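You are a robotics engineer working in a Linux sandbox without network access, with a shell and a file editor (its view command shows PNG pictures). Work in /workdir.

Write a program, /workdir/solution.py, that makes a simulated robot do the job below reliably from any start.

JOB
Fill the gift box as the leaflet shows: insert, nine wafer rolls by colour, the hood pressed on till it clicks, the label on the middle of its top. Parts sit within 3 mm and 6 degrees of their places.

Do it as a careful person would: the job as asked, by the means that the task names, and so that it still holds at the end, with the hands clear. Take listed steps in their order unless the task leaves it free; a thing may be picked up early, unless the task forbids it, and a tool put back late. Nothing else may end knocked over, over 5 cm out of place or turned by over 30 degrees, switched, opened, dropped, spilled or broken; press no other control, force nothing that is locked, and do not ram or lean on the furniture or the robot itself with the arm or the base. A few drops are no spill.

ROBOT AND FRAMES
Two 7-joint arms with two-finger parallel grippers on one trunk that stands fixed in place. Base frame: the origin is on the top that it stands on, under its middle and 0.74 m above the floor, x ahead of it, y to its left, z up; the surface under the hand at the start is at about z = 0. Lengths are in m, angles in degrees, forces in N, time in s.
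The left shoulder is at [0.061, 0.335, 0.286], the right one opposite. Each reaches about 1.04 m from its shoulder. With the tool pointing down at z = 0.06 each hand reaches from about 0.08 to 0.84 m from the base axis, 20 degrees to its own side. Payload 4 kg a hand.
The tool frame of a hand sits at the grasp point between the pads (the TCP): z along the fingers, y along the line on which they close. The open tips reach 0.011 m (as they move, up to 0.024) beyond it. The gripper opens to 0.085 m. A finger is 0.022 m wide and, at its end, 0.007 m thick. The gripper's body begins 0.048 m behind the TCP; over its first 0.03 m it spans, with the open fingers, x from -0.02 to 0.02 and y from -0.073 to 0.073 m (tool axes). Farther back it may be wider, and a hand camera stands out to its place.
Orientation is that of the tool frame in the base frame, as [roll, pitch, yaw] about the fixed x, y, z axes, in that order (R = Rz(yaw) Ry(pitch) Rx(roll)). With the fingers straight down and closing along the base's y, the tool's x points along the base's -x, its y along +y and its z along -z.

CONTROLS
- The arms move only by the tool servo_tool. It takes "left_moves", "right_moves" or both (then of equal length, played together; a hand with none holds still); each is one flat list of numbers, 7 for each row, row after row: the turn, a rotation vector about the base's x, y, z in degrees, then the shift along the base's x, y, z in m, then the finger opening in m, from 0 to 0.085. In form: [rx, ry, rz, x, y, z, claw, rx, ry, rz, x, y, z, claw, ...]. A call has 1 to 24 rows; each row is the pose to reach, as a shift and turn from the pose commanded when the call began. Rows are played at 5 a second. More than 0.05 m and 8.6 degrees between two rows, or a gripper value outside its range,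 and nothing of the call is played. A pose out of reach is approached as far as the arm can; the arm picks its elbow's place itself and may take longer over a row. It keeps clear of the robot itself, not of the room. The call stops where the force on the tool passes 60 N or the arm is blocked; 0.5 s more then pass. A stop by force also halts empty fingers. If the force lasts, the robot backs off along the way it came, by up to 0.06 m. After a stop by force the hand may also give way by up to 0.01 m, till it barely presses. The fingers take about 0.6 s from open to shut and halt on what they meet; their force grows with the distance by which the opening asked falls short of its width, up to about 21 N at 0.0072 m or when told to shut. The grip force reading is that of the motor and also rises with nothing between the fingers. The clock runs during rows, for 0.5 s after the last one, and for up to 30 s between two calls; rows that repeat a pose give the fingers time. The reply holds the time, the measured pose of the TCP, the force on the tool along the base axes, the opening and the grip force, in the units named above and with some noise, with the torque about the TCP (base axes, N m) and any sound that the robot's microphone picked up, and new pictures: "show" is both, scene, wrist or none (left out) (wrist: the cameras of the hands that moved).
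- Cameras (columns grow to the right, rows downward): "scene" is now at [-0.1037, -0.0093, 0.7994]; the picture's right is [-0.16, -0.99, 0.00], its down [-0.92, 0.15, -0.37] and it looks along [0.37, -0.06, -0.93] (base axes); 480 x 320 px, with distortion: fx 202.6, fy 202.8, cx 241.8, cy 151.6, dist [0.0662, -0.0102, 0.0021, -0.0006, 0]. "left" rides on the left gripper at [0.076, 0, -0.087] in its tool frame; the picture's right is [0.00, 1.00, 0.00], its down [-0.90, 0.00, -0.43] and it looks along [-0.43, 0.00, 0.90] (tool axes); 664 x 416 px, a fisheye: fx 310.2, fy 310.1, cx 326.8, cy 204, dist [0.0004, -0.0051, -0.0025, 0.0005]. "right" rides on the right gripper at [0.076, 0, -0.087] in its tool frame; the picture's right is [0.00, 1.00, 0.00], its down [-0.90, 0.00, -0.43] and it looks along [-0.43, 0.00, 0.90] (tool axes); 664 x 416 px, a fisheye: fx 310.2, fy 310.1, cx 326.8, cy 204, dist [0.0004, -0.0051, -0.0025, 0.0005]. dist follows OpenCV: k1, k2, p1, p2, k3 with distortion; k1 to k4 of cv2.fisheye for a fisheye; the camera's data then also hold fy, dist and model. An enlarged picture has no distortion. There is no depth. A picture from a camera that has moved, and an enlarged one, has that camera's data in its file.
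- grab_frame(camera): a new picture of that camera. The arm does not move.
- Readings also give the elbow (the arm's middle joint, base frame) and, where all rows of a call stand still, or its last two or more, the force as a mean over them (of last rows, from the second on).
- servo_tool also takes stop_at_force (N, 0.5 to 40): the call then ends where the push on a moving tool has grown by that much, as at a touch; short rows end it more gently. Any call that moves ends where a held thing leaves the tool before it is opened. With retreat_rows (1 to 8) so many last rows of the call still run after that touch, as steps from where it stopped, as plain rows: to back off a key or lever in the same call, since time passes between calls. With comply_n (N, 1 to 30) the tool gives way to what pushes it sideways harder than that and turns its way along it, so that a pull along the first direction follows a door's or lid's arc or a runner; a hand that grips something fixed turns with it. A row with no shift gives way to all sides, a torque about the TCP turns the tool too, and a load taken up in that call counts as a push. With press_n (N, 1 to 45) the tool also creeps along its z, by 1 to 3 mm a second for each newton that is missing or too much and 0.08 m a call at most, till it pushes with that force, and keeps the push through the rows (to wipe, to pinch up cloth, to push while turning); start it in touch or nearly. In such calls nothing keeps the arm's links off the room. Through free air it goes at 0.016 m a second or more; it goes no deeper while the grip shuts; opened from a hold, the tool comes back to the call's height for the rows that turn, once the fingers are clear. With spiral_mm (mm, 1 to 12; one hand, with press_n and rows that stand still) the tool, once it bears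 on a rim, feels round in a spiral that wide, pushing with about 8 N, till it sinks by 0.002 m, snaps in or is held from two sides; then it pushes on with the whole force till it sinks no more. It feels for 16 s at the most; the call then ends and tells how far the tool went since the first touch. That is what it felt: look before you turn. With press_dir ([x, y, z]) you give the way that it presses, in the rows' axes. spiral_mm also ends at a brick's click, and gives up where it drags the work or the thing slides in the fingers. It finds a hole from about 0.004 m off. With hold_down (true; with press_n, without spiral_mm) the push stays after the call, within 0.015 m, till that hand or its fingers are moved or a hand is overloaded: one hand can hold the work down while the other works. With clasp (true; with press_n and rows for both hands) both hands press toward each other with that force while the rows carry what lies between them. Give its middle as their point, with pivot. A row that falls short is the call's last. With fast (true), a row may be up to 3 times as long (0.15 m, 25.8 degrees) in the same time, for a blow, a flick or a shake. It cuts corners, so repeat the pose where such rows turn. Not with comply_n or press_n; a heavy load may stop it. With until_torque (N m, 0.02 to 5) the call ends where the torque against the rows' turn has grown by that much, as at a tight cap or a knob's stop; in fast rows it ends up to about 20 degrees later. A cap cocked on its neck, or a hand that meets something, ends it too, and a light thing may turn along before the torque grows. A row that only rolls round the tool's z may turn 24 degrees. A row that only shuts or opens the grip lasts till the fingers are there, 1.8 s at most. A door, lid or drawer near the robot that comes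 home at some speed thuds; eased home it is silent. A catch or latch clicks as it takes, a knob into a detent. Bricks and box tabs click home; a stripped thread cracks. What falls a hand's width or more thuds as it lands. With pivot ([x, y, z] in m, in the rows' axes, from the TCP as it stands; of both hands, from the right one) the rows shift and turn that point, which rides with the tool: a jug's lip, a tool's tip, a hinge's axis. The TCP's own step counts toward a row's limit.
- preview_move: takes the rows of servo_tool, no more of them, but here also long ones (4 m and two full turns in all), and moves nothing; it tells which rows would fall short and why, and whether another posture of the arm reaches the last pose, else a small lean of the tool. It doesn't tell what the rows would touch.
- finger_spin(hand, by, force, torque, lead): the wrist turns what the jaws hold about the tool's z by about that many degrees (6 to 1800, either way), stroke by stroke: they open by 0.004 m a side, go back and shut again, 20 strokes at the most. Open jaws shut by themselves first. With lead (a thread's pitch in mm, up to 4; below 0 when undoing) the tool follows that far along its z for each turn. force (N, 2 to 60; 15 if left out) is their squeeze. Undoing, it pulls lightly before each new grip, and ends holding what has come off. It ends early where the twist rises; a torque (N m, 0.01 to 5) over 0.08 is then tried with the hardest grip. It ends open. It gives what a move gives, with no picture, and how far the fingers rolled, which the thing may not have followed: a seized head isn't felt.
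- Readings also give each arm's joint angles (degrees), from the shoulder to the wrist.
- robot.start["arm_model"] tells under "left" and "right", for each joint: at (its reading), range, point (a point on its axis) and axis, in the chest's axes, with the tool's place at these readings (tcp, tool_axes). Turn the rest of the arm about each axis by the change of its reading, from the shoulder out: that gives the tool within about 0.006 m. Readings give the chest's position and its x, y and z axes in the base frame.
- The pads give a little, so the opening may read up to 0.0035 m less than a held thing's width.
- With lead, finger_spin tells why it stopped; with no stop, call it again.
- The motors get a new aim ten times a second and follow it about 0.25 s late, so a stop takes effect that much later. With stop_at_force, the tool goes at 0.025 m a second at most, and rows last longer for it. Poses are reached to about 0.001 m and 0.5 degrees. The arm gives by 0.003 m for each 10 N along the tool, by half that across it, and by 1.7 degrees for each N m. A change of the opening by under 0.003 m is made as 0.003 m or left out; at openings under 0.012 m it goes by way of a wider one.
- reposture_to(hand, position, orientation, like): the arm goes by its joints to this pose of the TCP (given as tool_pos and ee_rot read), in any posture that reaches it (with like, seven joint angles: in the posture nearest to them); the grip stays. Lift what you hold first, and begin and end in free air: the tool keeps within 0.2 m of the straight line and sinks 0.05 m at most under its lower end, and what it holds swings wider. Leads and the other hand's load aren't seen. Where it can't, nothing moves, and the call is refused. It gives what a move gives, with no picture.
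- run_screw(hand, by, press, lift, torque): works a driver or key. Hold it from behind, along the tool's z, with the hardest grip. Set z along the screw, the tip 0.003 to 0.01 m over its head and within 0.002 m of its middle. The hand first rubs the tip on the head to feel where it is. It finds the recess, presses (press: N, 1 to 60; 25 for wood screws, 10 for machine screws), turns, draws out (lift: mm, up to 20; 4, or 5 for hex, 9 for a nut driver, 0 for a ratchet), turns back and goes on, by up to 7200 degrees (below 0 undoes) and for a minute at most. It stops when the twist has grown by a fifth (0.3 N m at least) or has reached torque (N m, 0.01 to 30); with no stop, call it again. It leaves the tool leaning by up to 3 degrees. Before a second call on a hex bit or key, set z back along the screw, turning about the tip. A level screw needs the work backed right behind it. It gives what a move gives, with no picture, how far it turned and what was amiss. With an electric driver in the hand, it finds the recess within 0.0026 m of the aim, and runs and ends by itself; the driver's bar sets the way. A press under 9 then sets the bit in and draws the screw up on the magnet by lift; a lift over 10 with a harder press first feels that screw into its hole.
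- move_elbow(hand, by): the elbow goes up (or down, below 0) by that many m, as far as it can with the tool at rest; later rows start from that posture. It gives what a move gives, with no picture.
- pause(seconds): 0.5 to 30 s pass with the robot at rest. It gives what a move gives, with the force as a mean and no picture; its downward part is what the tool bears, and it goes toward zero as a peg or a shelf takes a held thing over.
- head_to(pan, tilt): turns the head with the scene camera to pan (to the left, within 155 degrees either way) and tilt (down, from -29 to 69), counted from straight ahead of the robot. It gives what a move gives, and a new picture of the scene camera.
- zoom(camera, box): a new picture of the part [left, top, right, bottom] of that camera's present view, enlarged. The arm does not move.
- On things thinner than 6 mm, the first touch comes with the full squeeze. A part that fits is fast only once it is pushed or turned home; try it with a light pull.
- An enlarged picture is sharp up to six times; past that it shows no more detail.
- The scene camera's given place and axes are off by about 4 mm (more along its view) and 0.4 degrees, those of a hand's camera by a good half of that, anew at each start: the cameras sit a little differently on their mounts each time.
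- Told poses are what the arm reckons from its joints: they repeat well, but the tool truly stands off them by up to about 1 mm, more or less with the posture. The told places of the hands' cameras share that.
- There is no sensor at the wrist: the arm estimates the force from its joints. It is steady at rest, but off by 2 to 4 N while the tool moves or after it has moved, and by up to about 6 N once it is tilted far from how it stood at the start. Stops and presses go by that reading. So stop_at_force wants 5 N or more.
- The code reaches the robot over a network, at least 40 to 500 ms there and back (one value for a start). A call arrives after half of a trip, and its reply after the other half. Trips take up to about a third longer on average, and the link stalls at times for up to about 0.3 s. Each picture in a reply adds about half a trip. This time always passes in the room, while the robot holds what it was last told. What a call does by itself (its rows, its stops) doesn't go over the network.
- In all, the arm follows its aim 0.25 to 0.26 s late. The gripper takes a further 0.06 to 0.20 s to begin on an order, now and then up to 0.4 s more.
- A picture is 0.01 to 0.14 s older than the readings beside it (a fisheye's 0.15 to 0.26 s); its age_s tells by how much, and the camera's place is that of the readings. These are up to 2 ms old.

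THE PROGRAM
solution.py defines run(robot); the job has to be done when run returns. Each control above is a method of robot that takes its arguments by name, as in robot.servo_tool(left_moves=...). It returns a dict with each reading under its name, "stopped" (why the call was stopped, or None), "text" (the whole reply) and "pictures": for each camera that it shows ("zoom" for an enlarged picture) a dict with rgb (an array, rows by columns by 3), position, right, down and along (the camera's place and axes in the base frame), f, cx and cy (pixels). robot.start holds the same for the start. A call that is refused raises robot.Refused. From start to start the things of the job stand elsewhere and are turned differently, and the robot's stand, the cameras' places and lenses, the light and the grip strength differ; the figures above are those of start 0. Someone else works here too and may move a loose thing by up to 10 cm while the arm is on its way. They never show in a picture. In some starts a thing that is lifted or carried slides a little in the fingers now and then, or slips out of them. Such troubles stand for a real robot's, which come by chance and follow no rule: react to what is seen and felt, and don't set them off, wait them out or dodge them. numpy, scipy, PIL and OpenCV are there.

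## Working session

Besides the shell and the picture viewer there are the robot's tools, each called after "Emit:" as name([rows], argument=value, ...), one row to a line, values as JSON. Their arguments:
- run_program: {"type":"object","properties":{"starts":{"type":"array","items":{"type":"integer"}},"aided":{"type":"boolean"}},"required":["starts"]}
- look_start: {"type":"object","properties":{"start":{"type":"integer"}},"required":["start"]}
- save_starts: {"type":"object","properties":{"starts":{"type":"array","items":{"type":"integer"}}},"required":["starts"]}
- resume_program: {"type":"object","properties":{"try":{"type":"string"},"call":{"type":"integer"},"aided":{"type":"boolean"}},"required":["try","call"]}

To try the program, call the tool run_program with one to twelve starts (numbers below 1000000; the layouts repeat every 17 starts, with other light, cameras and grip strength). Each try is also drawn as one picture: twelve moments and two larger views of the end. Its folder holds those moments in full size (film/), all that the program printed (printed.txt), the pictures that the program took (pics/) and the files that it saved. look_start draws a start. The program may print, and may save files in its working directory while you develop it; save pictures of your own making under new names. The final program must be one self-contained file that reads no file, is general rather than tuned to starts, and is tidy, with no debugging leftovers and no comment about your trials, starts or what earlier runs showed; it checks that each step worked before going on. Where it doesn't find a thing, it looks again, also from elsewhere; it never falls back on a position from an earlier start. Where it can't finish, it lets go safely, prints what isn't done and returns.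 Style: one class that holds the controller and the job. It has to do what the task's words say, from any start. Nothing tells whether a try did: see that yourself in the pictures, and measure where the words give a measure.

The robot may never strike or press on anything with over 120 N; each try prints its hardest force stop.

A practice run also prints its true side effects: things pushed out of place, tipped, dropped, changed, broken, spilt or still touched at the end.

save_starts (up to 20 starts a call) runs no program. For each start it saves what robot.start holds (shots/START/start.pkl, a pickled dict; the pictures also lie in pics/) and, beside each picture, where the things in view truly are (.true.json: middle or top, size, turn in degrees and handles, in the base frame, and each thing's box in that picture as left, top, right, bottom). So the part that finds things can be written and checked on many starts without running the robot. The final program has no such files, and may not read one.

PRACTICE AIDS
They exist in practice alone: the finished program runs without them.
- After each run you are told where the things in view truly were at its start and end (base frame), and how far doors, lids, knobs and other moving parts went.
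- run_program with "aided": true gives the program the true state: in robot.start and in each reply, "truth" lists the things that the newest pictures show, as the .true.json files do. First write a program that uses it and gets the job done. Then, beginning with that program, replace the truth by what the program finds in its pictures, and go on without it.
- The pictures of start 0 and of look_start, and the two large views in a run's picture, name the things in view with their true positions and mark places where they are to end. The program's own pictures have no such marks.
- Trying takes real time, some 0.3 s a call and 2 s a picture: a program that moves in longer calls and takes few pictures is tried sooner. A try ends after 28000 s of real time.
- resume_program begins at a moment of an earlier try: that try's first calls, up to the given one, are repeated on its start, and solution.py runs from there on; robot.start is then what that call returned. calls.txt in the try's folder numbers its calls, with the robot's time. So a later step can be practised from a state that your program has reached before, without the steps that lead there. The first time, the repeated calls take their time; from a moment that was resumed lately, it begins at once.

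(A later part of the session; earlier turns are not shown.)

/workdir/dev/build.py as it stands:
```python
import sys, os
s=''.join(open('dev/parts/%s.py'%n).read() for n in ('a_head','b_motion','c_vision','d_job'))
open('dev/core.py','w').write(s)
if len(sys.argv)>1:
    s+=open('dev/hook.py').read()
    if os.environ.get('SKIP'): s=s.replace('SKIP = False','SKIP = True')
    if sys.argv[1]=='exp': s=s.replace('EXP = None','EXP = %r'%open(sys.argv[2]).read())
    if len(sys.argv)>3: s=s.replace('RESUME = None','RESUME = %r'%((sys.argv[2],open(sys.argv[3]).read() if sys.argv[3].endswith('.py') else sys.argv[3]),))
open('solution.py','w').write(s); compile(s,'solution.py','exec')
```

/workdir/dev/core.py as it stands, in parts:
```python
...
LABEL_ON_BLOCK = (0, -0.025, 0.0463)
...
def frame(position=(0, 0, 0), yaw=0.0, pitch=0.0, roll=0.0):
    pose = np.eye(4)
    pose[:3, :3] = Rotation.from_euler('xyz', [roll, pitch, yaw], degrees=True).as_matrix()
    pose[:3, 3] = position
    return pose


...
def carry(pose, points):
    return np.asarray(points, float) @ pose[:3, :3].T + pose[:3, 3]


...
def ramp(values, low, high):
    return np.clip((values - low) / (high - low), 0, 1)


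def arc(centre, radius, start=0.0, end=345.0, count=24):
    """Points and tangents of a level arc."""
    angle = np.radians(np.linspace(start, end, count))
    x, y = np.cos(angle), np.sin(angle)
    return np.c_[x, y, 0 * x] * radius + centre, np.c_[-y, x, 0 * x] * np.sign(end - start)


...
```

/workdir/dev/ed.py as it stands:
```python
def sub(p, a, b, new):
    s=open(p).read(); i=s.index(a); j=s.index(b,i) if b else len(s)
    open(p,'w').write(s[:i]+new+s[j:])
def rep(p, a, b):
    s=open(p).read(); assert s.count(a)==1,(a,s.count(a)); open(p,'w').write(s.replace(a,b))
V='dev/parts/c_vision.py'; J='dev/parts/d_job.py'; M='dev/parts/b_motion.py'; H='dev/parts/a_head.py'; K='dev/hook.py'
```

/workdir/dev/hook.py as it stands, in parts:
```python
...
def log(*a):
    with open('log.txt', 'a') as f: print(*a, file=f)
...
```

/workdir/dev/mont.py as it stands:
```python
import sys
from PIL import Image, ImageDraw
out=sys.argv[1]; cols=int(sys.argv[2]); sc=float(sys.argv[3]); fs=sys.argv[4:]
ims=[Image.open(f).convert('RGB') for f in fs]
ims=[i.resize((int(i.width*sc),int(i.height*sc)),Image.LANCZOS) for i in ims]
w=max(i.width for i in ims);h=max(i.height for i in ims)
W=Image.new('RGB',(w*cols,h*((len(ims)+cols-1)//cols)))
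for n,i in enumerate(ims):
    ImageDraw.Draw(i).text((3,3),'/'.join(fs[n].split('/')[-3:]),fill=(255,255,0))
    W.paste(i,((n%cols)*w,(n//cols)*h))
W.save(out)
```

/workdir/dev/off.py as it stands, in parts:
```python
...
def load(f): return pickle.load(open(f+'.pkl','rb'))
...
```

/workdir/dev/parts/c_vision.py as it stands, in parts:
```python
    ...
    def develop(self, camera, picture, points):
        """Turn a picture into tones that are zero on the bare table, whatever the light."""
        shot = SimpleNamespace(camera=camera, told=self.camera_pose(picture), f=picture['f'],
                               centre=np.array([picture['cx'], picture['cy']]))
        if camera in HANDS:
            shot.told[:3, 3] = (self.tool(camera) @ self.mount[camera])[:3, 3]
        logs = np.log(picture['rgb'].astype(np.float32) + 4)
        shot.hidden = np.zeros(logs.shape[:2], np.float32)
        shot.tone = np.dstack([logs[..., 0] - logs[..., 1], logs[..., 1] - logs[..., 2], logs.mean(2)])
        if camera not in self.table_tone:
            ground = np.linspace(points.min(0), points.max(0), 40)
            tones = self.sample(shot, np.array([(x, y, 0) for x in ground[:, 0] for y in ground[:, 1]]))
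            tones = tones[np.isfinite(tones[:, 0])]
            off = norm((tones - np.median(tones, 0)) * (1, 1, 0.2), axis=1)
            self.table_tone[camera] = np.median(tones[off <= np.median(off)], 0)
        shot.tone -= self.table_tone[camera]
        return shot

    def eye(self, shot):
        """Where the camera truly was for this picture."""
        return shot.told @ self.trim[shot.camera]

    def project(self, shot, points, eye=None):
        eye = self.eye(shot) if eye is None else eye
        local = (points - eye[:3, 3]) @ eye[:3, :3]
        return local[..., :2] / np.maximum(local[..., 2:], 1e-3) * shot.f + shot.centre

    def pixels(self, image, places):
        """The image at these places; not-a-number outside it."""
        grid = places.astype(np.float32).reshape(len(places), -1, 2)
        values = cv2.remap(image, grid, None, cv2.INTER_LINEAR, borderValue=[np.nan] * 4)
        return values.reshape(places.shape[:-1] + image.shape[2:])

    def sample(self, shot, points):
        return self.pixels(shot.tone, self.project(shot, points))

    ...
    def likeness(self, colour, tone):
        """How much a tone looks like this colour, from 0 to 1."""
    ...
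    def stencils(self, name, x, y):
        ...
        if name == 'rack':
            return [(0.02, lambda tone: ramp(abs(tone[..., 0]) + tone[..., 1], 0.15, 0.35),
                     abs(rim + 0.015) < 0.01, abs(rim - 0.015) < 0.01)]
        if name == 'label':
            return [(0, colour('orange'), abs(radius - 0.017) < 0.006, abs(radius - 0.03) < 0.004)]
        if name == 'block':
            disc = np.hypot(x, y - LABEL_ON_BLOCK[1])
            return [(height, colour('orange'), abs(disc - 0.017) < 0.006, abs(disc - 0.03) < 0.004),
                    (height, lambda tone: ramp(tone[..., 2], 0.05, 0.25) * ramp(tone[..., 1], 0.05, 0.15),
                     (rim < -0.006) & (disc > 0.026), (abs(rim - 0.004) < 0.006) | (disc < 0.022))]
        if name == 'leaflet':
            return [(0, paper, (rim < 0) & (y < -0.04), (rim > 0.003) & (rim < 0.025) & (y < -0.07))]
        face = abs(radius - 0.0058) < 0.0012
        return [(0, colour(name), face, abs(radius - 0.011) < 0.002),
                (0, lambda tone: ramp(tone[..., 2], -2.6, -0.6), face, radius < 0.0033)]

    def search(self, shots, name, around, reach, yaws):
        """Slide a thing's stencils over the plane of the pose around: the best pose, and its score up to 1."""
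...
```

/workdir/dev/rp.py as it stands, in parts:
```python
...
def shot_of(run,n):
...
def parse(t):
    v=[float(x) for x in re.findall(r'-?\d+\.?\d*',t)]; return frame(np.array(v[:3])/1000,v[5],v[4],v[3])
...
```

View /tmp/m.png

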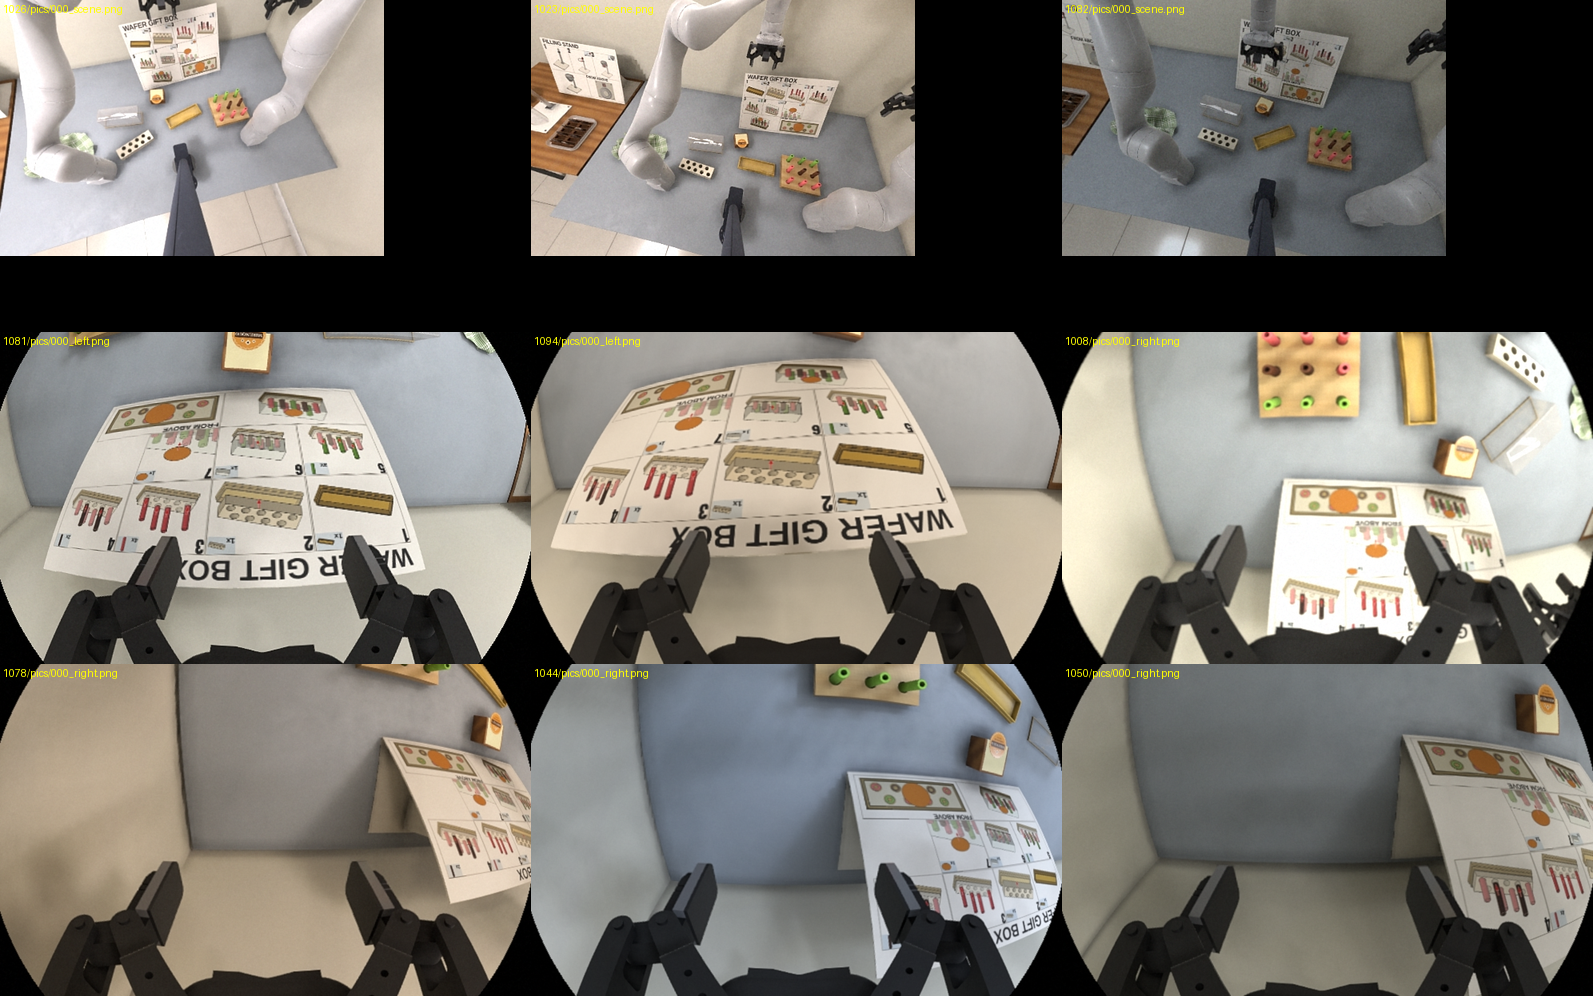

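```bash
cd /workdir; cat > dev/b1.py <<'E'
exec(open('dev/rp.py').read())
import os
tiles=[]
for run in sorted(glob.glob('runs/042_*')+glob.glob('runs/038_*')+glob.glob('runs/033_*')):
    L=open(run+'/log.txt').read()
    m=re.findall(r'z(\d+) search block ([\d.]+) (\[.*?\])',L)
    out=[]
    for n,sc,p in m[:1] if '36' in run[-3:] else m[1:]:
        g,s=shot_of(run,int(n)); pose=parse(p)
        if '36' in run[-3:]: pose,sc=g.search([s],'block',frame((.386,.06,0),-67),.015,range(-9,10,3))
        ring=g.sample(s,carry(pose,arc(LABEL_ON_BLOCK,.019)[0])); lin=g.sample(s,carry(pose,[(x,y,.046) for x in (-.02,0,.02) for y in (.008,.015,.02)]))
        rgb=g.pixels(s.rgb.astype(np.float32),g.project(s,carry(pose,arc(LABEL_ON_BLOCK,.019)[0])))
        if len(out)<2: out.append('%s %.2f ring %s liner %s rgb %s'%(s.camera[0],float(sc),np.nanmedian(ring,0).round(2),np.nanmedian(lin,0).round(2),np.nanmedian(rgb,0).astype(int)))
    print(run[5:],' | '.join(out))
E
python dev/b1.py
```

```text
033_start10 s 0.85 ring [ 0.42  0.81 -0.04] liner [0.09 0.26 0.48] rgb [178 116  47] | r 0.87 ring [ 0.45  0.95 -0.04] liner [0.09 0.26 0.53] rgb [191 118  40]
033_start13 s 0.81 ring [0.4  0.79 0.02] liner [0.06 0.24 0.51] rgb [230 152  65] | s 0.84 ring [0.39 0.74 0.01] liner [0.06 0.24 0.52] rgb [230 152  69]
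033_start2 s 0.84 ring [ 0.38  0.76 -0.06] liner [0.05 0.22 0.43] rgb [227 151  65] | s 0.85 ring [ 0.37  0.72 -0.06] liner [0.05 0.23 0.43] rgb [222 150  70]
033_start3 s 0.87 ring [ 0.41  0.8  -0.16] liner [0.09 0.27 0.4 ] rgb [147  97  41] | s 0.91 ring [ 0.38  0.67 -0.11] liner [0.09 0.26 0.4 ] rgb [147 100  46]
038_start13 s 0.81 ring [0.4  0.79 0.02] liner [0.06 0.24 0.51] rgb [230 152  65] | s 0.84 ring [0.39 0.74 0.02] liner [0.05 0.24 0.52] rgb [229 153  69]
038_start2 s 0.84 ring [ 0.38  0.76 -0.06] liner [0.05 0.22 0.43] rgb [227 151  65] | r 0.87 ring [ 0.43  0.94 -0.22] liner [0.07 0.27 0.36] rgb [191 118  41]
038_start6 s 0.86 ring [ 0.41  0.77 -0.07] liner [0.09 0.25 0.46] rgb [195 130  55] | s 0.90 ring [ 0.38  0.7  -0.07] liner [0.09 0.25 0.46] rgb [194 133  59]
038_start7 s 0.85 ring [ 0.41  0.86 -0.16] liner [0.08 0.25 0.38] rgb [200 134  53] | r 0.87 ring [ 0.44  0.92 -0.32] liner [0.09 0.26 0.27] rgb [192 127  47]
042_start29 s 0.84 ring [0.41 0.79 0.02] liner [0.09 0.26 0.52] rgb [190 126  56] | l 0.87 ring [ 0.42  0.74 -0.16] liner [0.08 0.25 0.33] rgb [218 147  69]
042_start30 s 0.84 ring [ 0.4   0.77 -0.03] liner [0.06 0.24 0.46] rgb [230 152  64] | s 0.88 ring [0.35 0.63 0.01] liner [0.06 0.24 0.46] rgb [227 153  77]
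042_start31 s 0.84 ring [ 0.4   0.77 -0.04] liner [0.08 0.25 0.44] rgb [202 142  61] | l 0.87 ring [ 0.41  0.77 -0.22] liner [0.08 0.25 0.32] rgb [205 136  58]
042_start32 s 0.82 ring [ 0.38  0.77 -0.03] liner [0.05 0.23 0.46] rgb [231 161  71] | s 0.85 ring [ 0.36  0.72 -0.02] liner [0.05 0.23 0.46] rgb [226 161  77]
042_start33 s 0.84 ring [ 0.4   0.79 -0.09] liner [0.08 0.24 0.39] rgb [232 161  72] | l 0.86 ring [ 0.4   0.73 -0.16] liner [0.09 0.26 0.33] rgb [180 126  56]
042_start34 s 0.82 ring [ 0.4   0.82 -0.04] liner [0.07 0.24 0.45] rgb [233 152  65] | l 0.86 ring [ 0.4   0.74 -0.19] liner [0.09 0.26 0.3 ] rgb [201 137  63]
042_start35 s 0.86 ring [ 0.4   0.81 -0.13] liner [0.07 0.25 0.37] rgb [201 139  60] | s 0.86 ring [ 0.4   0.8  -0.18] liner [0.07 0.25 0.37] rgb [196 133  60]
042_start36 s 0.17 ring [ 0.19  0.4  -0.56] liner [-0.01  0.05  0.31] rgb [111 104  91]
042_start37 s 0.86 ring [ 0.43  0.85 -0.17] liner [0.09 0.26 0.39] rgb [185 121  48] | r 0.87 ring [ 0.46  0.97 -0.35] liner [0.09 0.27 0.26] rgb [157  94  31]
042_start38 s 0.86 ring [ 0.42  0.79 -0.08] liner [0.1  0.26 0.43] rgb [182 126  57] | l 0.88 ring [ 0.45  0.83 -0.15] liner [0.09 0.27 0.45] rgb [139  88  37]
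042_start39 s 0.82 ring [0.4  0.78 0.03] liner [0.07 0.25 0.52] rgb [232 155  69] | l 0.88 ring [ 0.43  0.85 -0.11] liner [0.08 0.26 0.43] rgb [189 124  50]
042_start40 s 0.85 ring [ 0.41  0.84 -0.09] liner [0.08 0.26 0.44] rgb [203 137  60] | r 0.88 ring [ 0.44  0.92 -0.26] liner [0.09 0.26 0.33] rgb [184 121  48]
```

```bash
cd /workdir; cat > dev/b2.py <<'E'
exec(open('dev/rp.py').read())
g,s=shot_of('runs/042_start36',10)
print(g.table_tone)
pose=frame((.386,.062,0),-67)
uv=g.project(s,carry(pose,[LABEL_ON_BLOCK]))[0]; print(uv)
x,y=uv.astype(int); c=s.rgb[y-40:y+40,x-40:x+40]; t=s.tone[y-40:y+40,x-40:x+40]
o=g.likeness('orange',t); l=ramp(t[..., 2], 0.05, 0.25) * ramp(t[..., 1], 0.05, 0.15)
im=np.hstack([c[...,::-1],np.dstack([o*255]*3),np.dstack([l*255]*3)]).astype(np.uint8)
cv2.imwrite('/tmp/m.png',cv2.resize(im,None,fx=5,fy=5,interpolation=cv2.INTER_NEAREST))
for p in [(213,104),(205,115),(222,118),(200,100),(150,130)]: print(p,s.rgb[p[1],p[0]],s.tone[p[1],p[0]])
E
python dev/b2.py
```

```text
{'scene': array([0.009, 0.001, 5.226], dtype=float32)}
[211.417 112.406]
(213, 104) [249 206  98] [ 0.177  0.722 -0.057]
(205, 115) [255 253 220] [-0.001  0.137  0.28 ]
(222, 118) [255 233 134] [0.08  0.54  0.092]
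(200, 100) [255 255 248] [-0.009  0.027  0.322]
(150, 130) [190 187 186] [0.006 0.005 0.03 ]
```

View /tmp/m.png

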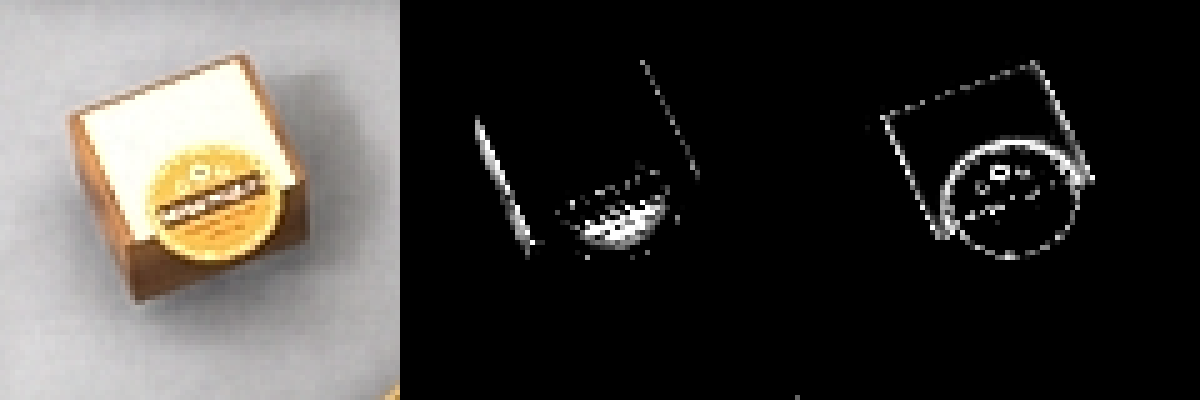

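```bash
cd /workdir; cat > /tmp/e.py <<'E'
exec(open('dev/ed.py').read())
rep(V,"""        shot.tone -= self.table_tone[camera]
        return shot
""","""        shot.tone -= self.table_tone[camera]
        # In bright light, warm things lose their red first; it is restored from their yellow.
        lost = np.maximum(0.5 * shot.tone[..., 1] - shot.tone[..., 0], 0)
        shot.tone[..., 0] += lost * ramp(picture['rgb'][..., 0].astype(np.float32), 235, 250)
        return shot
""")
rep(V,"""(height, lambda tone: ramp(tone[..., 2], 0.05, 0.25) * ramp(tone[..., 1], 0.05, 0.15),
""","""(height, lambda tone: ramp(tone[..., 2], 0.03, 0.2) * ramp(tone[..., 1], 0.5, 0.35),
""")
E
python /tmp/e.py; python dev/build.py dev >/dev/null
cat > dev/light2.py <<'E'
import pickle,glob,numpy as np,cv2,sys,json
rows=[]
for d in sorted(glob.glob('shots/*'),key=lambda s:int(s.split('/')[1])):
    s=pickle.load(open(d+'/start.pkl','rb')); r=[int(d.split('/')[1])]
    T=json.load(open(d+'/pics/000_scene.true.json')); T=T if isinstance(T,list) else T.get('things',T)
    lf=[t for t in T if t['name']=='leaflet']; lx=(lf[0].get('centre') or lf[0].get('middle'))[0] if lf else .55
    P=np.array([(x,y,0) for x in np.linspace(.15,lx-.12,30) for y in np.linspace(-.45,.4,60)])
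    for c in ('scene','left','right'):
        p=s['pictures'][c]; im=p['rgb'].astype(np.float32); h,w=im.shape[:2]
        l=(P-p['position'])@np.stack([p['right'],p['down'],p['along']],1); o=np.hypot(l[:,0],l[:,1]); a=np.arctan2(o,l[:,2])
        uv=l[:,:2]*(p['f']*(a if c!='scene' else np.tan(a))/o)[:,None]+(p['cx'],p['cy']); ok=(a<.95)&(uv>0).all(1)&(uv<(w-1,h*(1 if c=='scene' else .55)-1)).all(1)
        if ok.sum()<40: r+=[np.nan]*2; continue
        q=im[uv[ok,1].astype(int),uv[ok,0].astype(int)]; L=np.log(q+4); t=np.c_[L[:,0]-L[:,1],L[:,1]-L[:,2],L.mean(1)]
        off=np.linalg.norm((t-np.median(t,0))*(1,1,.2),axis=1); m=np.median(q[off<=np.median(off)],0); r+=[m.mean(),100*np.log(m[0]/m[2])]
    rows.append(r)
a=np.array(rows); np.set_printoptions(precision=1,suppress=True,linewidth=200)
print(np.nanpercentile(a[:,1:],[0,5,25,50,75,95,100],axis=0), np.isnan(a).sum(0))
for k,n in ((1,'scene'),(3,'left'),(5,'right'),(2,'scene warm'),(4,'l warm'),(6,'r warm')):
    b=a[np.isfinite(a[:,k])]; o=np.argsort(b[:,k]); print(n,'low',[(int(b[i,0]),int(b[i,k])) for i in o[:4]],'high',[(int(b[i,0]),int(b[i,k])) for i in o[::-1][:6]])
E
python dev/light2.py; python dev/b1.py | cut -c1-100 | grep start36
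```

```text
[[ 88.3 -16.9 100.7 -16.8  97.7 -20.4]
 [ 99.5 -10.7 111.3 -11.3 108.1 -11.5]
 [114.7  -6.1 122.8  -5.9 126.2  -5.1]
 [125.7  -1.7 132.   -1.7 141.3  -2.1]
 [135.    2.  140.    1.6 151.7   1.7]
 [146.6   8.3 153.7   7.8 176.3   8.3]
 [181.   15.2 176.2  12.8 193.7  14.2]] [0 0 0 0 0 0 0]
scene low [(1082, 88), (1020, 88), (1079, 92), (3, 96)] high [(1026, 181), (36, 171), (1094, 161), (1097, 151), (1000, 147), (1002, 147)]
left low [(1032, 100), (1066, 105), (1098, 108), (1086, 108)] high [(1031, 176), (1063, 175), (1077, 165), (1094, 161), (1010, 157), (1097, 154)]
right low [(1015, 97), (1, 102), (5, 106), (1066, 106)] high [(1075, 193), (1008, 192), (1094, 189), (1097, 188), (1029, 178), (16, 176)]
scene warm low [(1029, -16), (1044, -13), (1091, -12), (1016, -12)] high [(1057, 15), (1078, 10), (1090, 10), (1069, 9), (1054, 8), (16, 8)]
l warm low [(1044, -16), (13, -16), (1062, -12), (1047, -11)] high [(1087, 12), (1090, 12), (1086, 10), (1066, 9), (1054, 8), (10, 8)]
r warm low [(1044, -20), (1046, -14), (1013, -13), (1065, -12)] high [(1066, 14), (1, 10), (1060, 10), (1052, 10), (1069, 9), (1078, 9)]
042_start36 s 0.71 ring [ 0.31  0.7  -0.07] liner [0.01 0.03 0.32] rgb [248 203  95]
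```

```bash
cd /workdir; cat dev/tr.sh; for s in 30 32 35; do echo "=== $s"; bash dev/tr.sh runs/042_start$s 9 1 190; done
```

```text
# tr.sh run [before] [max]: log lines before each first trouble
grep -vE "^ +err|^  T +label" $1/log.txt | sed -E 's/,//g; s/ +/ /g; s/the commanded pose is now the measured one//; s/\[.stopped.*//' | awk -v B=${2:-8} -v X=${3:-3} '{b[NR]=$0} /^! /&&b[NR-1]!~/^! /&&n<X{n++; print "-----"; for(i=NR-B;i<=NR;i++)print b[i]}' | cut -c1-${4:-170}
=== 30
-----
 #48 119s ser r [281.7 337.8 202.8] [-179.8 -8.0 101.9] F [-0.5 -0.5 -0.4] g 60.0 21.2 
 #49 120s rep r [297.6 328.7 203.1] [-179.8 -8.1 101.9] F [-0.1 0.0 0.7] g 60.0 20.2 [67 56 -2 35 -2 81 33] 
 #50 122s ser r [298.3 328.6 202.8] [-179.8 -8.1 101.9] F [0.6 -0.2 0.7] g 60.0 21.0 
 #51 127s ser r [298.2 328.4 84.3] [-179.8 -8.1 101.9] F [-0.3 -0.3 0.3] g 60.0 20.5 {'stop_at_force': 7} 
 #52 128s ser r [298.8 328.6 79.7] [-179.8 -8.1 101.9] F [-0.5 0.3 0.5] g 60.0 20.7 {'stop_at_force': 7} 
 #53 130s ser r [298.8 328.7 79.7] [-179.8 -8.1 101.9] F [-0.5 0.3 0.8] g 72.0 0.0 
 #54 132s ser r [298.8 328.5 141.7] [-179.8 -8.1 101.9] F [0.5 -1.3 -1.2] g 72.0 0.1 
> plan_part #54 ['insert']
< plan_part []
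! fetch_part: no hand can take the insert
=== 32
-----
 #43 105s ser r [205.6 350.7 84.9] [179.9 0.0 64.9] F [0.1 -1.3 0.1] g 69.3 0.0 
 z44 search insert 0.73 [188.4 314.5 0.0|0.0 0.0 64.6]
 z44 fit insert 1.00 [188.7 314.7 0.0|0.0 0.0 64.6] d [0.3 -0.2 0.0|0.0 0.0 -0.0] 
 #45 107s ser r [205.7 351.1 79.8] [-179.8 0.1 64.5] F [-0.5 0.2 -1.2] g 61.2 0.2 
 #46 110s ser r [205.8 350.8 39.8] [-179.8 0.1 64.5] F [-0.3 -0.9 -1.6] g 61.2 0.0 {'stop_at_force': 10} 
 #47 112s ser r [205.8 350.9 40.1] [-179.8 0.1 64.5] F [-0.5 -0.8 -1.2] g 46.7 5.5 
 #48 113s ser r [205.7 351.5 60.6] [-179.8 0.0 64.5] F [1.5 -2.4 -2.2] g 46.7 5.1 
> aim_part #48 ['right' 180]
 #49 114s ser r [205.6 351.0 138.4] [-179.8 -0.1 64.4] F [0.4 -1.4 -0.5] g 44.0 0.1 STOP stopped in row 4 (right hand): the held thing left the tool;  
! aim_part: the right hand did not get through: stopped in row 4 (right hand): the held thing left the tool; 
=== 35
-----
 z288 fit hood 0.32 [387.4 -229.3 121.7|0.0 3.5 -139.6] d [-1.9 0.2 -0.3|0.0 -8.6 -0.0] 
 z288 fit hood 0.31 [387.2 -229.4 122.0|0.0 3.4 -139.6] d [0.4 0.2 -9.7|0.0 -8.7 -0.0] 
 z288 fit hood 0.33 [382.5 -233.4 119.9|0.0 4.9 -139.6] d [3.6 0.2 4.2|0.0 -7.2 0.0] 
 z288 fit hood 0.21 [387.3 -231.5 132.6|-0.3 10.9 -141.4] d [0.4 1.8 -3.9|0.1 -1.2 -1.8] 
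 z288 fit hood 0.37 [364.4 -248.1 121.1|0.3 0.0 -139.7] d [-0.2 -0.3 -5.5|0.3 11.9 -0.0] 
 z288 fit hood 0.37 [364.5 -248.1 120.9|0.3 -0.1 -139.7] d [0.8 -0.3 -0.8|0.3 11.8 -0.1] 
 z288 fit hood 0.23 [366.5 -248.9 131.8|0.0 -6.5 -138.5] d [-0.1 1.5 0.3|0.2 5.4 1.1] 
 z288 fit hood 0.36 [364.6 -248.0 120.7|0.3 -0.3 -139.7] d [1.6 -0.3 4.0|0.2 11.6 -0.1] 
 z288 fit hood 0.24 [366.7 -249.3 134.7|-0.1 -8.6 -138.2] d [-0.4 2.1 -1.7|0.2 3.3 1.4] 
! aim_part: the hood is not in the hand as it should be
```

```bash
cd /workdir; for s in 37 33; do echo "=== $s"; awk '/^> place_label/{f=1} f' runs/042_start$s/log.txt | grep -E 'fit label|fit insert|plan_pee|^  T|press_label' | cut -c1-190 | tail -26; done
```

```text
=== 37
> plan_peeling #303 []
< plan_peeling ['right', '[0.0 6.0 35.8|-180.0 0.0 90.0]', '[322.3 77.8 0.0|0.0 0.0 165.9]', 90, 0.095]
  z317 fit label 1.00 [327.7 104.2 47.3|0.0 0.0 165.9] d [-1.3 -2.0 1.0|0.0 0.0 0.0] 
  T  label [350, 195, 67] yaw 169.0 tilt 8 z [62, 72] |  hood [212, -74, 53] yaw -91.0 tilt 0 z [10, 96]
  z339 fit label 0.83 [210.0 -76.8 136.3|-0.1 29.8 -136.1] d [-1.3 0.5 -1.8|-0.0 0.0 -0.0] 
  z339 fit insert 0.81 [213.1 -74.5 4.1|0.0 0.0 89.1] d [0.0 -0.3 0.1|0.0 0.0 -0.0] 
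  T  label [209, -76, 113] yaw 140.0 tilt 29 z [100, 125] |  hood [212, -74, 53] yaw -91.0 tilt 0 z [10, 96]
  z343 fit label 0.97 [210.0 -75.8 111.1|-0.1 29.8 -136.1] d [-1.8 1.0 -0.9|-0.0 0.0 0.0] 
  z343 fit insert 0.80 [212.9 -74.5 3.9|0.0 0.0 89.1] d [0.0 0.2 -0.1|0.0 0.0 0.0] 
  T  label [209, -77, 106] yaw 140.0 tilt 25 z [95, 117] |  hood [212, -74, 53] yaw -91.0 tilt 0 z [10, 96]
  T  label [209, -76, 106] yaw 141.0 tilt 25 z [95, 118] |  hood [212, -74, 53] yaw -91.0 tilt 0 z [10, 96]
  T  label [211, -73, 101] yaw 142.0 tilt 19 z [95, 108] |  hood [212, -74, 53] yaw -91.0 tilt 0 z [10, 96]
  T  label [212, -73, 101] yaw 142.0 tilt 19 z [95, 107] |  hood [212, -74, 53] yaw -91.0 tilt 0 z [10, 96]
  T  label [211, -72, 97] yaw 145.0 tilt 3 z [96, 99] |  hood [212, -74, 53] yaw -91.0 tilt 0 z [10, 96]
  z358 fit label 0.70 [211.0 -72.3 96.0|0.0 0.0 -135.9] d [-0.6 -0.2 0.2|0.0 0.0 0.0] 
  z358 fit label 0.72 [211.1 -72.3 95.9|0.0 0.0 -135.9] d [-0.2 -2.1 -0.0|0.0 0.0 0.0] 
  z358 fit insert 0.84 [213.0 -74.3 3.9|0.0 0.0 89.1] d [0.1 -0.0 -0.1|0.0 0.0 -0.0] 
> press_label #359 []
  z365 fit insert 0.74 [212.8 -74.5 3.9|0.0 0.0 89.1] d [-0.2 0.2 -0.1|0.0 0.0 -0.0] 
  z382 fit label 0.90 [211.1 -71.3 97.1|0.0 0.0 89.0] d [-0.4 1.7 1.1|0.0 0.0 0.0] 
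  z382 fit insert 0.72 [213.2 -73.3 4.0|0.0 0.0 89.1] d [1.2 -0.4 0.0|0.0 0.0 0.0] 
=== 33
> plan_peeling #316 []
< plan_peeling ['right', '[0.0 -4.0 35.8|180.0 0.0 -90.0]', '[426.1 6.1 0.0|0.0 0.0 -163.0]', 90, 0.12]
  z332 fit label 0.66 [419.6 30.4 46.3|0.0 0.0 -163.0] d [-1.4 -1.7 -0.0|0.0 0.0 0.0] 
  z332 fit label 0.70 [419.3 30.9 46.6|0.0 0.0 -163.0] d [-0.7 -0.7 0.3|0.0 0.0 0.0] 
  T  label [383, 140, 72] yaw -164.0 tilt 1 z [67, 76] |  hood [287, -142, 53] yaw -174.0 tilt 0 z [10, 96]
  z358 fit label 0.90 [286.4 -146.2 148.0|0.1 20.1 -98.9] d [-1.6 0.4 -1.6|0.0 0.0 -0.0] 
  z358 fit insert 0.90 [286.7 -142.9 4.1|0.0 0.0 6.1] d [-0.5 -1.3 0.1|0.0 0.0 0.1] 
  T  label [287, -147, 110] yaw 169.0 tilt 21 z [101, 119] |  hood [287, -142, 53] yaw -174.0 tilt 0 z [10, 96]
  z362 fit label 1.00 [287.0 -145.3 108.2|0.1 20.1 -98.9] d [-1.8 0.1 -0.5|0.0 0.0 -0.0] 
  z362 fit insert 0.97 [286.8 -142.7 4.1|0.0 0.0 6.2] d [0.0 0.1 0.1|0.0 0.0 0.1] 
  T  label [287, -147, 107] yaw 169.0 tilt 21 z [98, 116] |  hood [287, -142, 53] yaw -174.0 tilt 0 z [10, 96]
  T  label [287, -146, 106] yaw 169.0 tilt 25 z [96, 116] |  hood [287, -142, 53] yaw -174.0 tilt 0 z [10, 96]
  T  label [288, -142, 97] yaw 169.0 tilt 3 z [96, 98] |  hood [287, -142, 53] yaw -174.0 tilt 0 z [10, 96]
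  T  label [288, -142, 97] yaw 169.0 tilt 2 z [96, 98] |  hood [287, -142, 53] yaw -174.0 tilt 0 z [10, 96]
  T  label [288, -142, 96] yaw 169.0 tilt 0 z [96, 97] |  hood [287, -142, 53] yaw -174.0 tilt 0 z [10, 96]
  z377 fit label 1.00 [287.4 -142.4 96.6|0.0 0.0 -98.8] d [-0.6 1.1 0.5|0.0 0.0 0.0] 
  z377 fit insert 0.95 [286.7 -143.2 4.0|0.0 0.0 6.2] d [-0.1 -0.5 0.0|0.0 0.0 -0.0] 
> press_label #378 []
  z384 fit insert 0.84 [287.0 -143.2 4.1|0.0 0.0 6.1] d [0.3 -0.0 0.1|0.0 0.0 -0.0] 
  z401 fit label 0.98 [287.9 -139.8 93.6|0.0 0.0 -173.9] d [-0.0 -2.7 -2.5|0.0 0.0 0.0] 
  z401 fit insert 0.83 [287.5 -142.6 4.1|0.0 0.0 6.1] d [0.6 0.6 0.1|0.0 0.0 -0.0] 
```

```bash
cd /workdir; cat > dev/lb.py <<'E'
import re,sys,glob,numpy as np
def num(t): return [float(x) for x in re.findall(r'-?\d+\.?\d*',t)]
for run in sys.argv[1:]:
    L=open(run+'/log.txt').read().split('\n')
    i=[k for k,l in enumerate(L) if l.startswith('> place_label')]
    if not i: continue
    L=L[i[-1]:]; T=[num(l) for l in L if l.startswith('  T  label') and 'hood' in l]
    F=[(l.split()[0],l.split()[2],num(l[l.index('fit'):])) for l in L if re.match(r'  z\d+ fit (label|insert)',l)]
    held=[f for f in F if f[1]=='label' and f[2][3]>104]
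    if not held: continue
    hd=held[-1][2][6]; tilt=held[-1][2][5]; u=np.array([np.cos(np.radians(hd)),np.sin(np.radians(hd))]); v=np.array([-u[1],u[0]])
    out=[]; last=None
    for z,n,f in F:
        if n=='label' and (last is None or last[0]!=z or f[0]>last[1][0]): last=(z,f)
        elif n=='insert' and last and last[0]==z: d=np.array(last[1][1:3])-f[1:3]; out.append('%.1f/%.1f z%.0f'%(d@u,d@v,last[1][3]))
    t=['%.0f/%.0f y%.0f t%.0f'%((np.array(x[:2])-x[7:9])@u,(np.array(x[:2])-x[7:9])@v,(x[3]-hd+90+90)%180-90,x[4]) for x in T[-4:]]
    print(run[5:].replace('start',''),'tilt %.0f'%tilt,'fits',' | '.join(out[-3:]),' T',' | '.join(t))
E
python dev/lb.py runs/042_* runs/038_start2 runs/033_start3 runs/033_start10
```

```text
042_29 tilt 20 fits 3.1/-0.9 z108 | 0.3/0.3 z97 | -1.3/-0.7 z94  T 5/1 y1 t26 | 1/0 y1 t2 | 1/0 y1 t1 | 1/1 y1 t0
042_30 tilt 20 fits 3.2/-0.5 z107 | 1.2/0.6 z97 | 1.2/0.6 z97  T 5/0 y-3 t25 | -1/1 y-3 t1 | 0/1 y-3 t1 | -1/1 y-3 t0
042_31 tilt 20 fits 3.4/-0.1 z108 | 0.5/-0.4 z97 | 0.3/-0.5 z97  T 5/-0 y2 t22 | 1/0 y3 t1 | 1/0 y3 t1 | 1/0 y3 t0
042_32 tilt 20 fits 4.5/-0.6 z108 | 0.6/1.0 z97 | 0.2/0.8 z97  T 4/1 y0 t23 | -1/-0 y0 t2 | -1/0 y0 t2 | -1/-0 y0 t0
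042_33 tilt 20 fits 2.5/0.6 z108 | -0.9/0.6 z97 | -2.8/-0.0 z94  T 4/1 y-2 t25 | -0/1 y-2 t3 | -0/1 y-2 t2 | -0/1 y-2 t0
042_34 tilt 20 fits 3.8/-0.1 z108 | 0.4/-0.1 z98 | 0.3/0.2 z97  T 5/-0 y0 t26 | 1/-1 y0 t2 | 1/-1 y0 t2 | 1/-1 y0 t0
042_35 tilt 20 fits 3.0/0.7 z108 | 0.3/0.3 z97 | -2.5/0.3 z96  T 6/-0 y3 t29 | 1/0 y4 t20 | 0/0 y4 t0 | 0/0 y4 t0
042_37 tilt 30 fits 3.0/-1.1 z111 | -0.0/-2.8 z96 | 0.1/-2.9 z97  T 4/-1 y7 t25 | 0/-1 y8 t19 | -1/-1 y8 t19 | -1/-2 y11 t3
042_38 tilt 20 fits 3.8/0.1 z107 | 1.4/-0.3 z97 | 1.3/-0.3 z97  T 5/0 y7 t21 | 1/0 y6 t2 | 1/0 y6 t2 | 1/0 y6 t0
042_39 tilt 20 fits 2.9/1.0 z108 | 0.3/0.9 z97 | -1.1/0.7 z95  T 5/-0 y2 t25 | 1/1 y2 t17 | 0/0 y2 t2 | -1/1 y2 t0
042_40 tilt 20 fits 3.3/-0.3 z108 | -0.0/-0.3 z97 | 0.1/-0.2 z97  T 5/1 y-0 t26 | 0/0 y-0 t2 | 0/0 y-0 t2 | 0/0 y-0 t0
038_2 tilt 20 fits   T 
033_3 tilt 30 fits 2.0/0.5 z112 | -0.5/-0.2 z97 | -0.3/-0.3 z97  T 4/0 y0 t25 | 0/0 y0 t1 | 0/0 y0 t1 | -1/-1 y0 t0
033_10 tilt 20 fits 3.1/-0.5 z107 | -0.8/0.1 z97 | -0.8/-0.1 z97  T 4/0 y5 t26 | 0/0 y4 t4 | 0/0 y4 t1 | 0/0 y4 t0
```

```bash
cd /workdir; grep -vE '^ +err|fit hood 0\.[0-4]' runs/042_start35/log.txt | awk '/^> place_hood/{f=1} f' | sed -E 's/,//g; s/ +/ /g' | cut -c1-200 | head -48; python dev/mont.py /tmp/m.png 2 1 runs/042_start35/z288.png runs/042_start33/f401_label.jpg
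```

```text
> place_hood #274 []
> fetch_part #274 ['hood']
> plan_part #274 ['hood']
< plan_part ['right' '[0.0 0.0 77.0|180.0 0.0 180.0]' 180]
 #275 456s ser r [262.1 -179.8 148.6] [-180.0 -0.9 -50.3] F [0.0 0.4 0.1] g 85.1 0.1 
 #276 459s rep r [376.8 117.0 136.7] [-180.0 0.1 -70.3] F [0.5 0.8 0.4] g 85.1 0.0 [54 40 0 79 0 59 -124] 
 #277 461s ser r [376.9 116.7 137.1] [-179.9 0.1 -70.3] F [0.6 0.7 0.5] g 85.1 0.2 
 z278 search hood 0.50 [376.4 117.9 0.0|0.0 0.0 109.7]
 z278 fit hood 0.62 [375.9 118.1 0.0|0.0 0.0 109.6] d [0.3 0.3 0.0|0.0 0.0 -0.1] 
 #279 462s ser r [375.6 117.9 121.5] [179.9 -0.3 -70.3] F [0.7 0.7 1.6] g 82.3 0.0 
 z280 search hood 0.53 [375.9 118.1 0.0|0.0 0.0 109.6]
 z280 fit hood 0.55 [376.2 117.8 0.0|0.0 0.0 109.6] d [-0.4 -0.1 0.0|0.0 0.0 0.0] 
 #281 463s ser r [375.7 117.3 117.1] [-179.9 0.1 -70.8] F [0.3 0.3 1.3] g 74.3 0.1 
 #282 466s ser r [375.8 117.8 76.9] [-180.0 0.1 -70.3] F [1.3 0.3 1.3] g 74.3 0.0 {'stop_at_force': 10} 
 #283 468s ser r [375.9 117.8 77.0] [-180.0 0.1 -70.3] F [1.3 0.1 1.2] g 60.0 17.7 
 #284 469s ser r [375.6 117.5 97.3] [-180.0 0.1 -70.3] F [1.2 0.1 -0.3] g 60.0 17.4 
> aim_part #284 ['right' 180]
 #285 470s ser r [375.5 117.2 201.5] [-180.0 0.0 -70.3] F [0.1 0.8 -0.6] g 60.0 17.6 
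 #286 479s rep r [375.4 -239.6 202.2] [180.0 0.0 40.0] F [0.1 0.2 0.2] g 60.0 17.9 [14 10 -1 116 0 53 23] 
 #287 480s ser r [375.5 -239.4 202.1] [180.0 0.0 40.5] F [0.3 0.1 0.0] g 60.0 17.7 
! aim_part: the hood is not in the hand as it should be
! place_hood: the hood is not in the hand as it should be
 T trouble base [292 -140 10] yaw 40.0 tilt 0 z [0 20] | nsert [292 -139 19] yaw -140.0 tilt 0 z [4 34] | roll [288 -160 47] yaw -155.0 tilt 0 z [4 89] | roll [333 -88 47] yaw 25.0 tilt 0 z [4 89] | r
> let_go #289 []
> put_down #289 ['right']
 #290 490s rep r [356.1 152.4 201.6] [-180.0 -0.1 -70.5] F [-0.4 0.4 -0.4] g 60.0 17.0 [59 39 1 68 -1 71 -128] 
 #291 491s ser r [355.9 152.2 202.4] [-179.8 0.4 -69.9] F [-0.6 0.0 -0.3] g 60.0 17.4 
 #292 496s ser r [355.4 152.7 83.5] [179.9 -0.2 -70.4] F [-0.6 -0.6 1.0] g 60.0 17.6 {'stop_at_force': 7} 
 #293 498s ser r [356.1 152.8 78.2] [179.9 -0.2 -70.4] F [-0.3 -0.4 0.8] g 60.0 17.4 {'stop_at_force': 7} 
 #294 500s ser r [356.0 152.8 78.2] [179.9 -0.2 -70.4] F [-0.3 -0.5 1.1] g 72.0 0.0 
 #295 501s ser r [355.8 153.1 141.7] [-180.0 -0.1 -70.4] F [-0.6 0.5 0.6] g 72.0 0.2 
> survey #295 []
 #296 508s rep r [320.2 -340.1 350.2] [-179.9 -0.2 -0.3] F [0.4 0.3 0.9] g 72.0 0.1 [0 -7 2 105 0 81 1] 
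 #297 509s ser r [320.4 -340.1 350.2] [-179.9 0.3 0.2] F [0.5 0.3 0.7] g 72.0 0.0 
 z299 search insert 1.00 [296.5 -133.5 4.0|0.0 0.0 -141.0]
 z302 search insert 1.00 [296.5 -133.5 4.0|0.0 0.0 -142.0]
 z299 search hood 0.50 [359.5 160.5 0.0|0.0 0.0 110.0]
 z303 search hood 0.80 [360.0 159.1 0.0|0.0 0.0 110.0]
 z299 search rack 0.91 [319.0 -315.0 0.0|0.0 0.0 -90.0]
 z304 search rack 0.92 [319.0 -315.0 0.0|0.0 0.0 -90.0]
 z299 search block 0.86 [448.0 -24.0 0.0|0.0 0.0 -90.0]
 z305 search block 0.86 [446.5 -25.5 0.0|0.0 0.0 -91.0]
> place_hood #305 []
> fetch_part #305 ['hood']
> plan_part #305 ['hood']
< plan_part ['left' '[0.0 0.0 77.0|180.0 0.0 180.0]' 0]
 #306 517s rep l [359.3 158.4 136.8] [-179.8 0.0 -70.3] F [0.5 -0.8 0.5] g 85.1 0.0 [27 19 -2 119 1 41 39] 
 #307 519s ser l [359.7 159.5 137.3] [179.7 0.2 -69.7] F [-0.1 -0.6 1.3] g 85.1 0.1 
```

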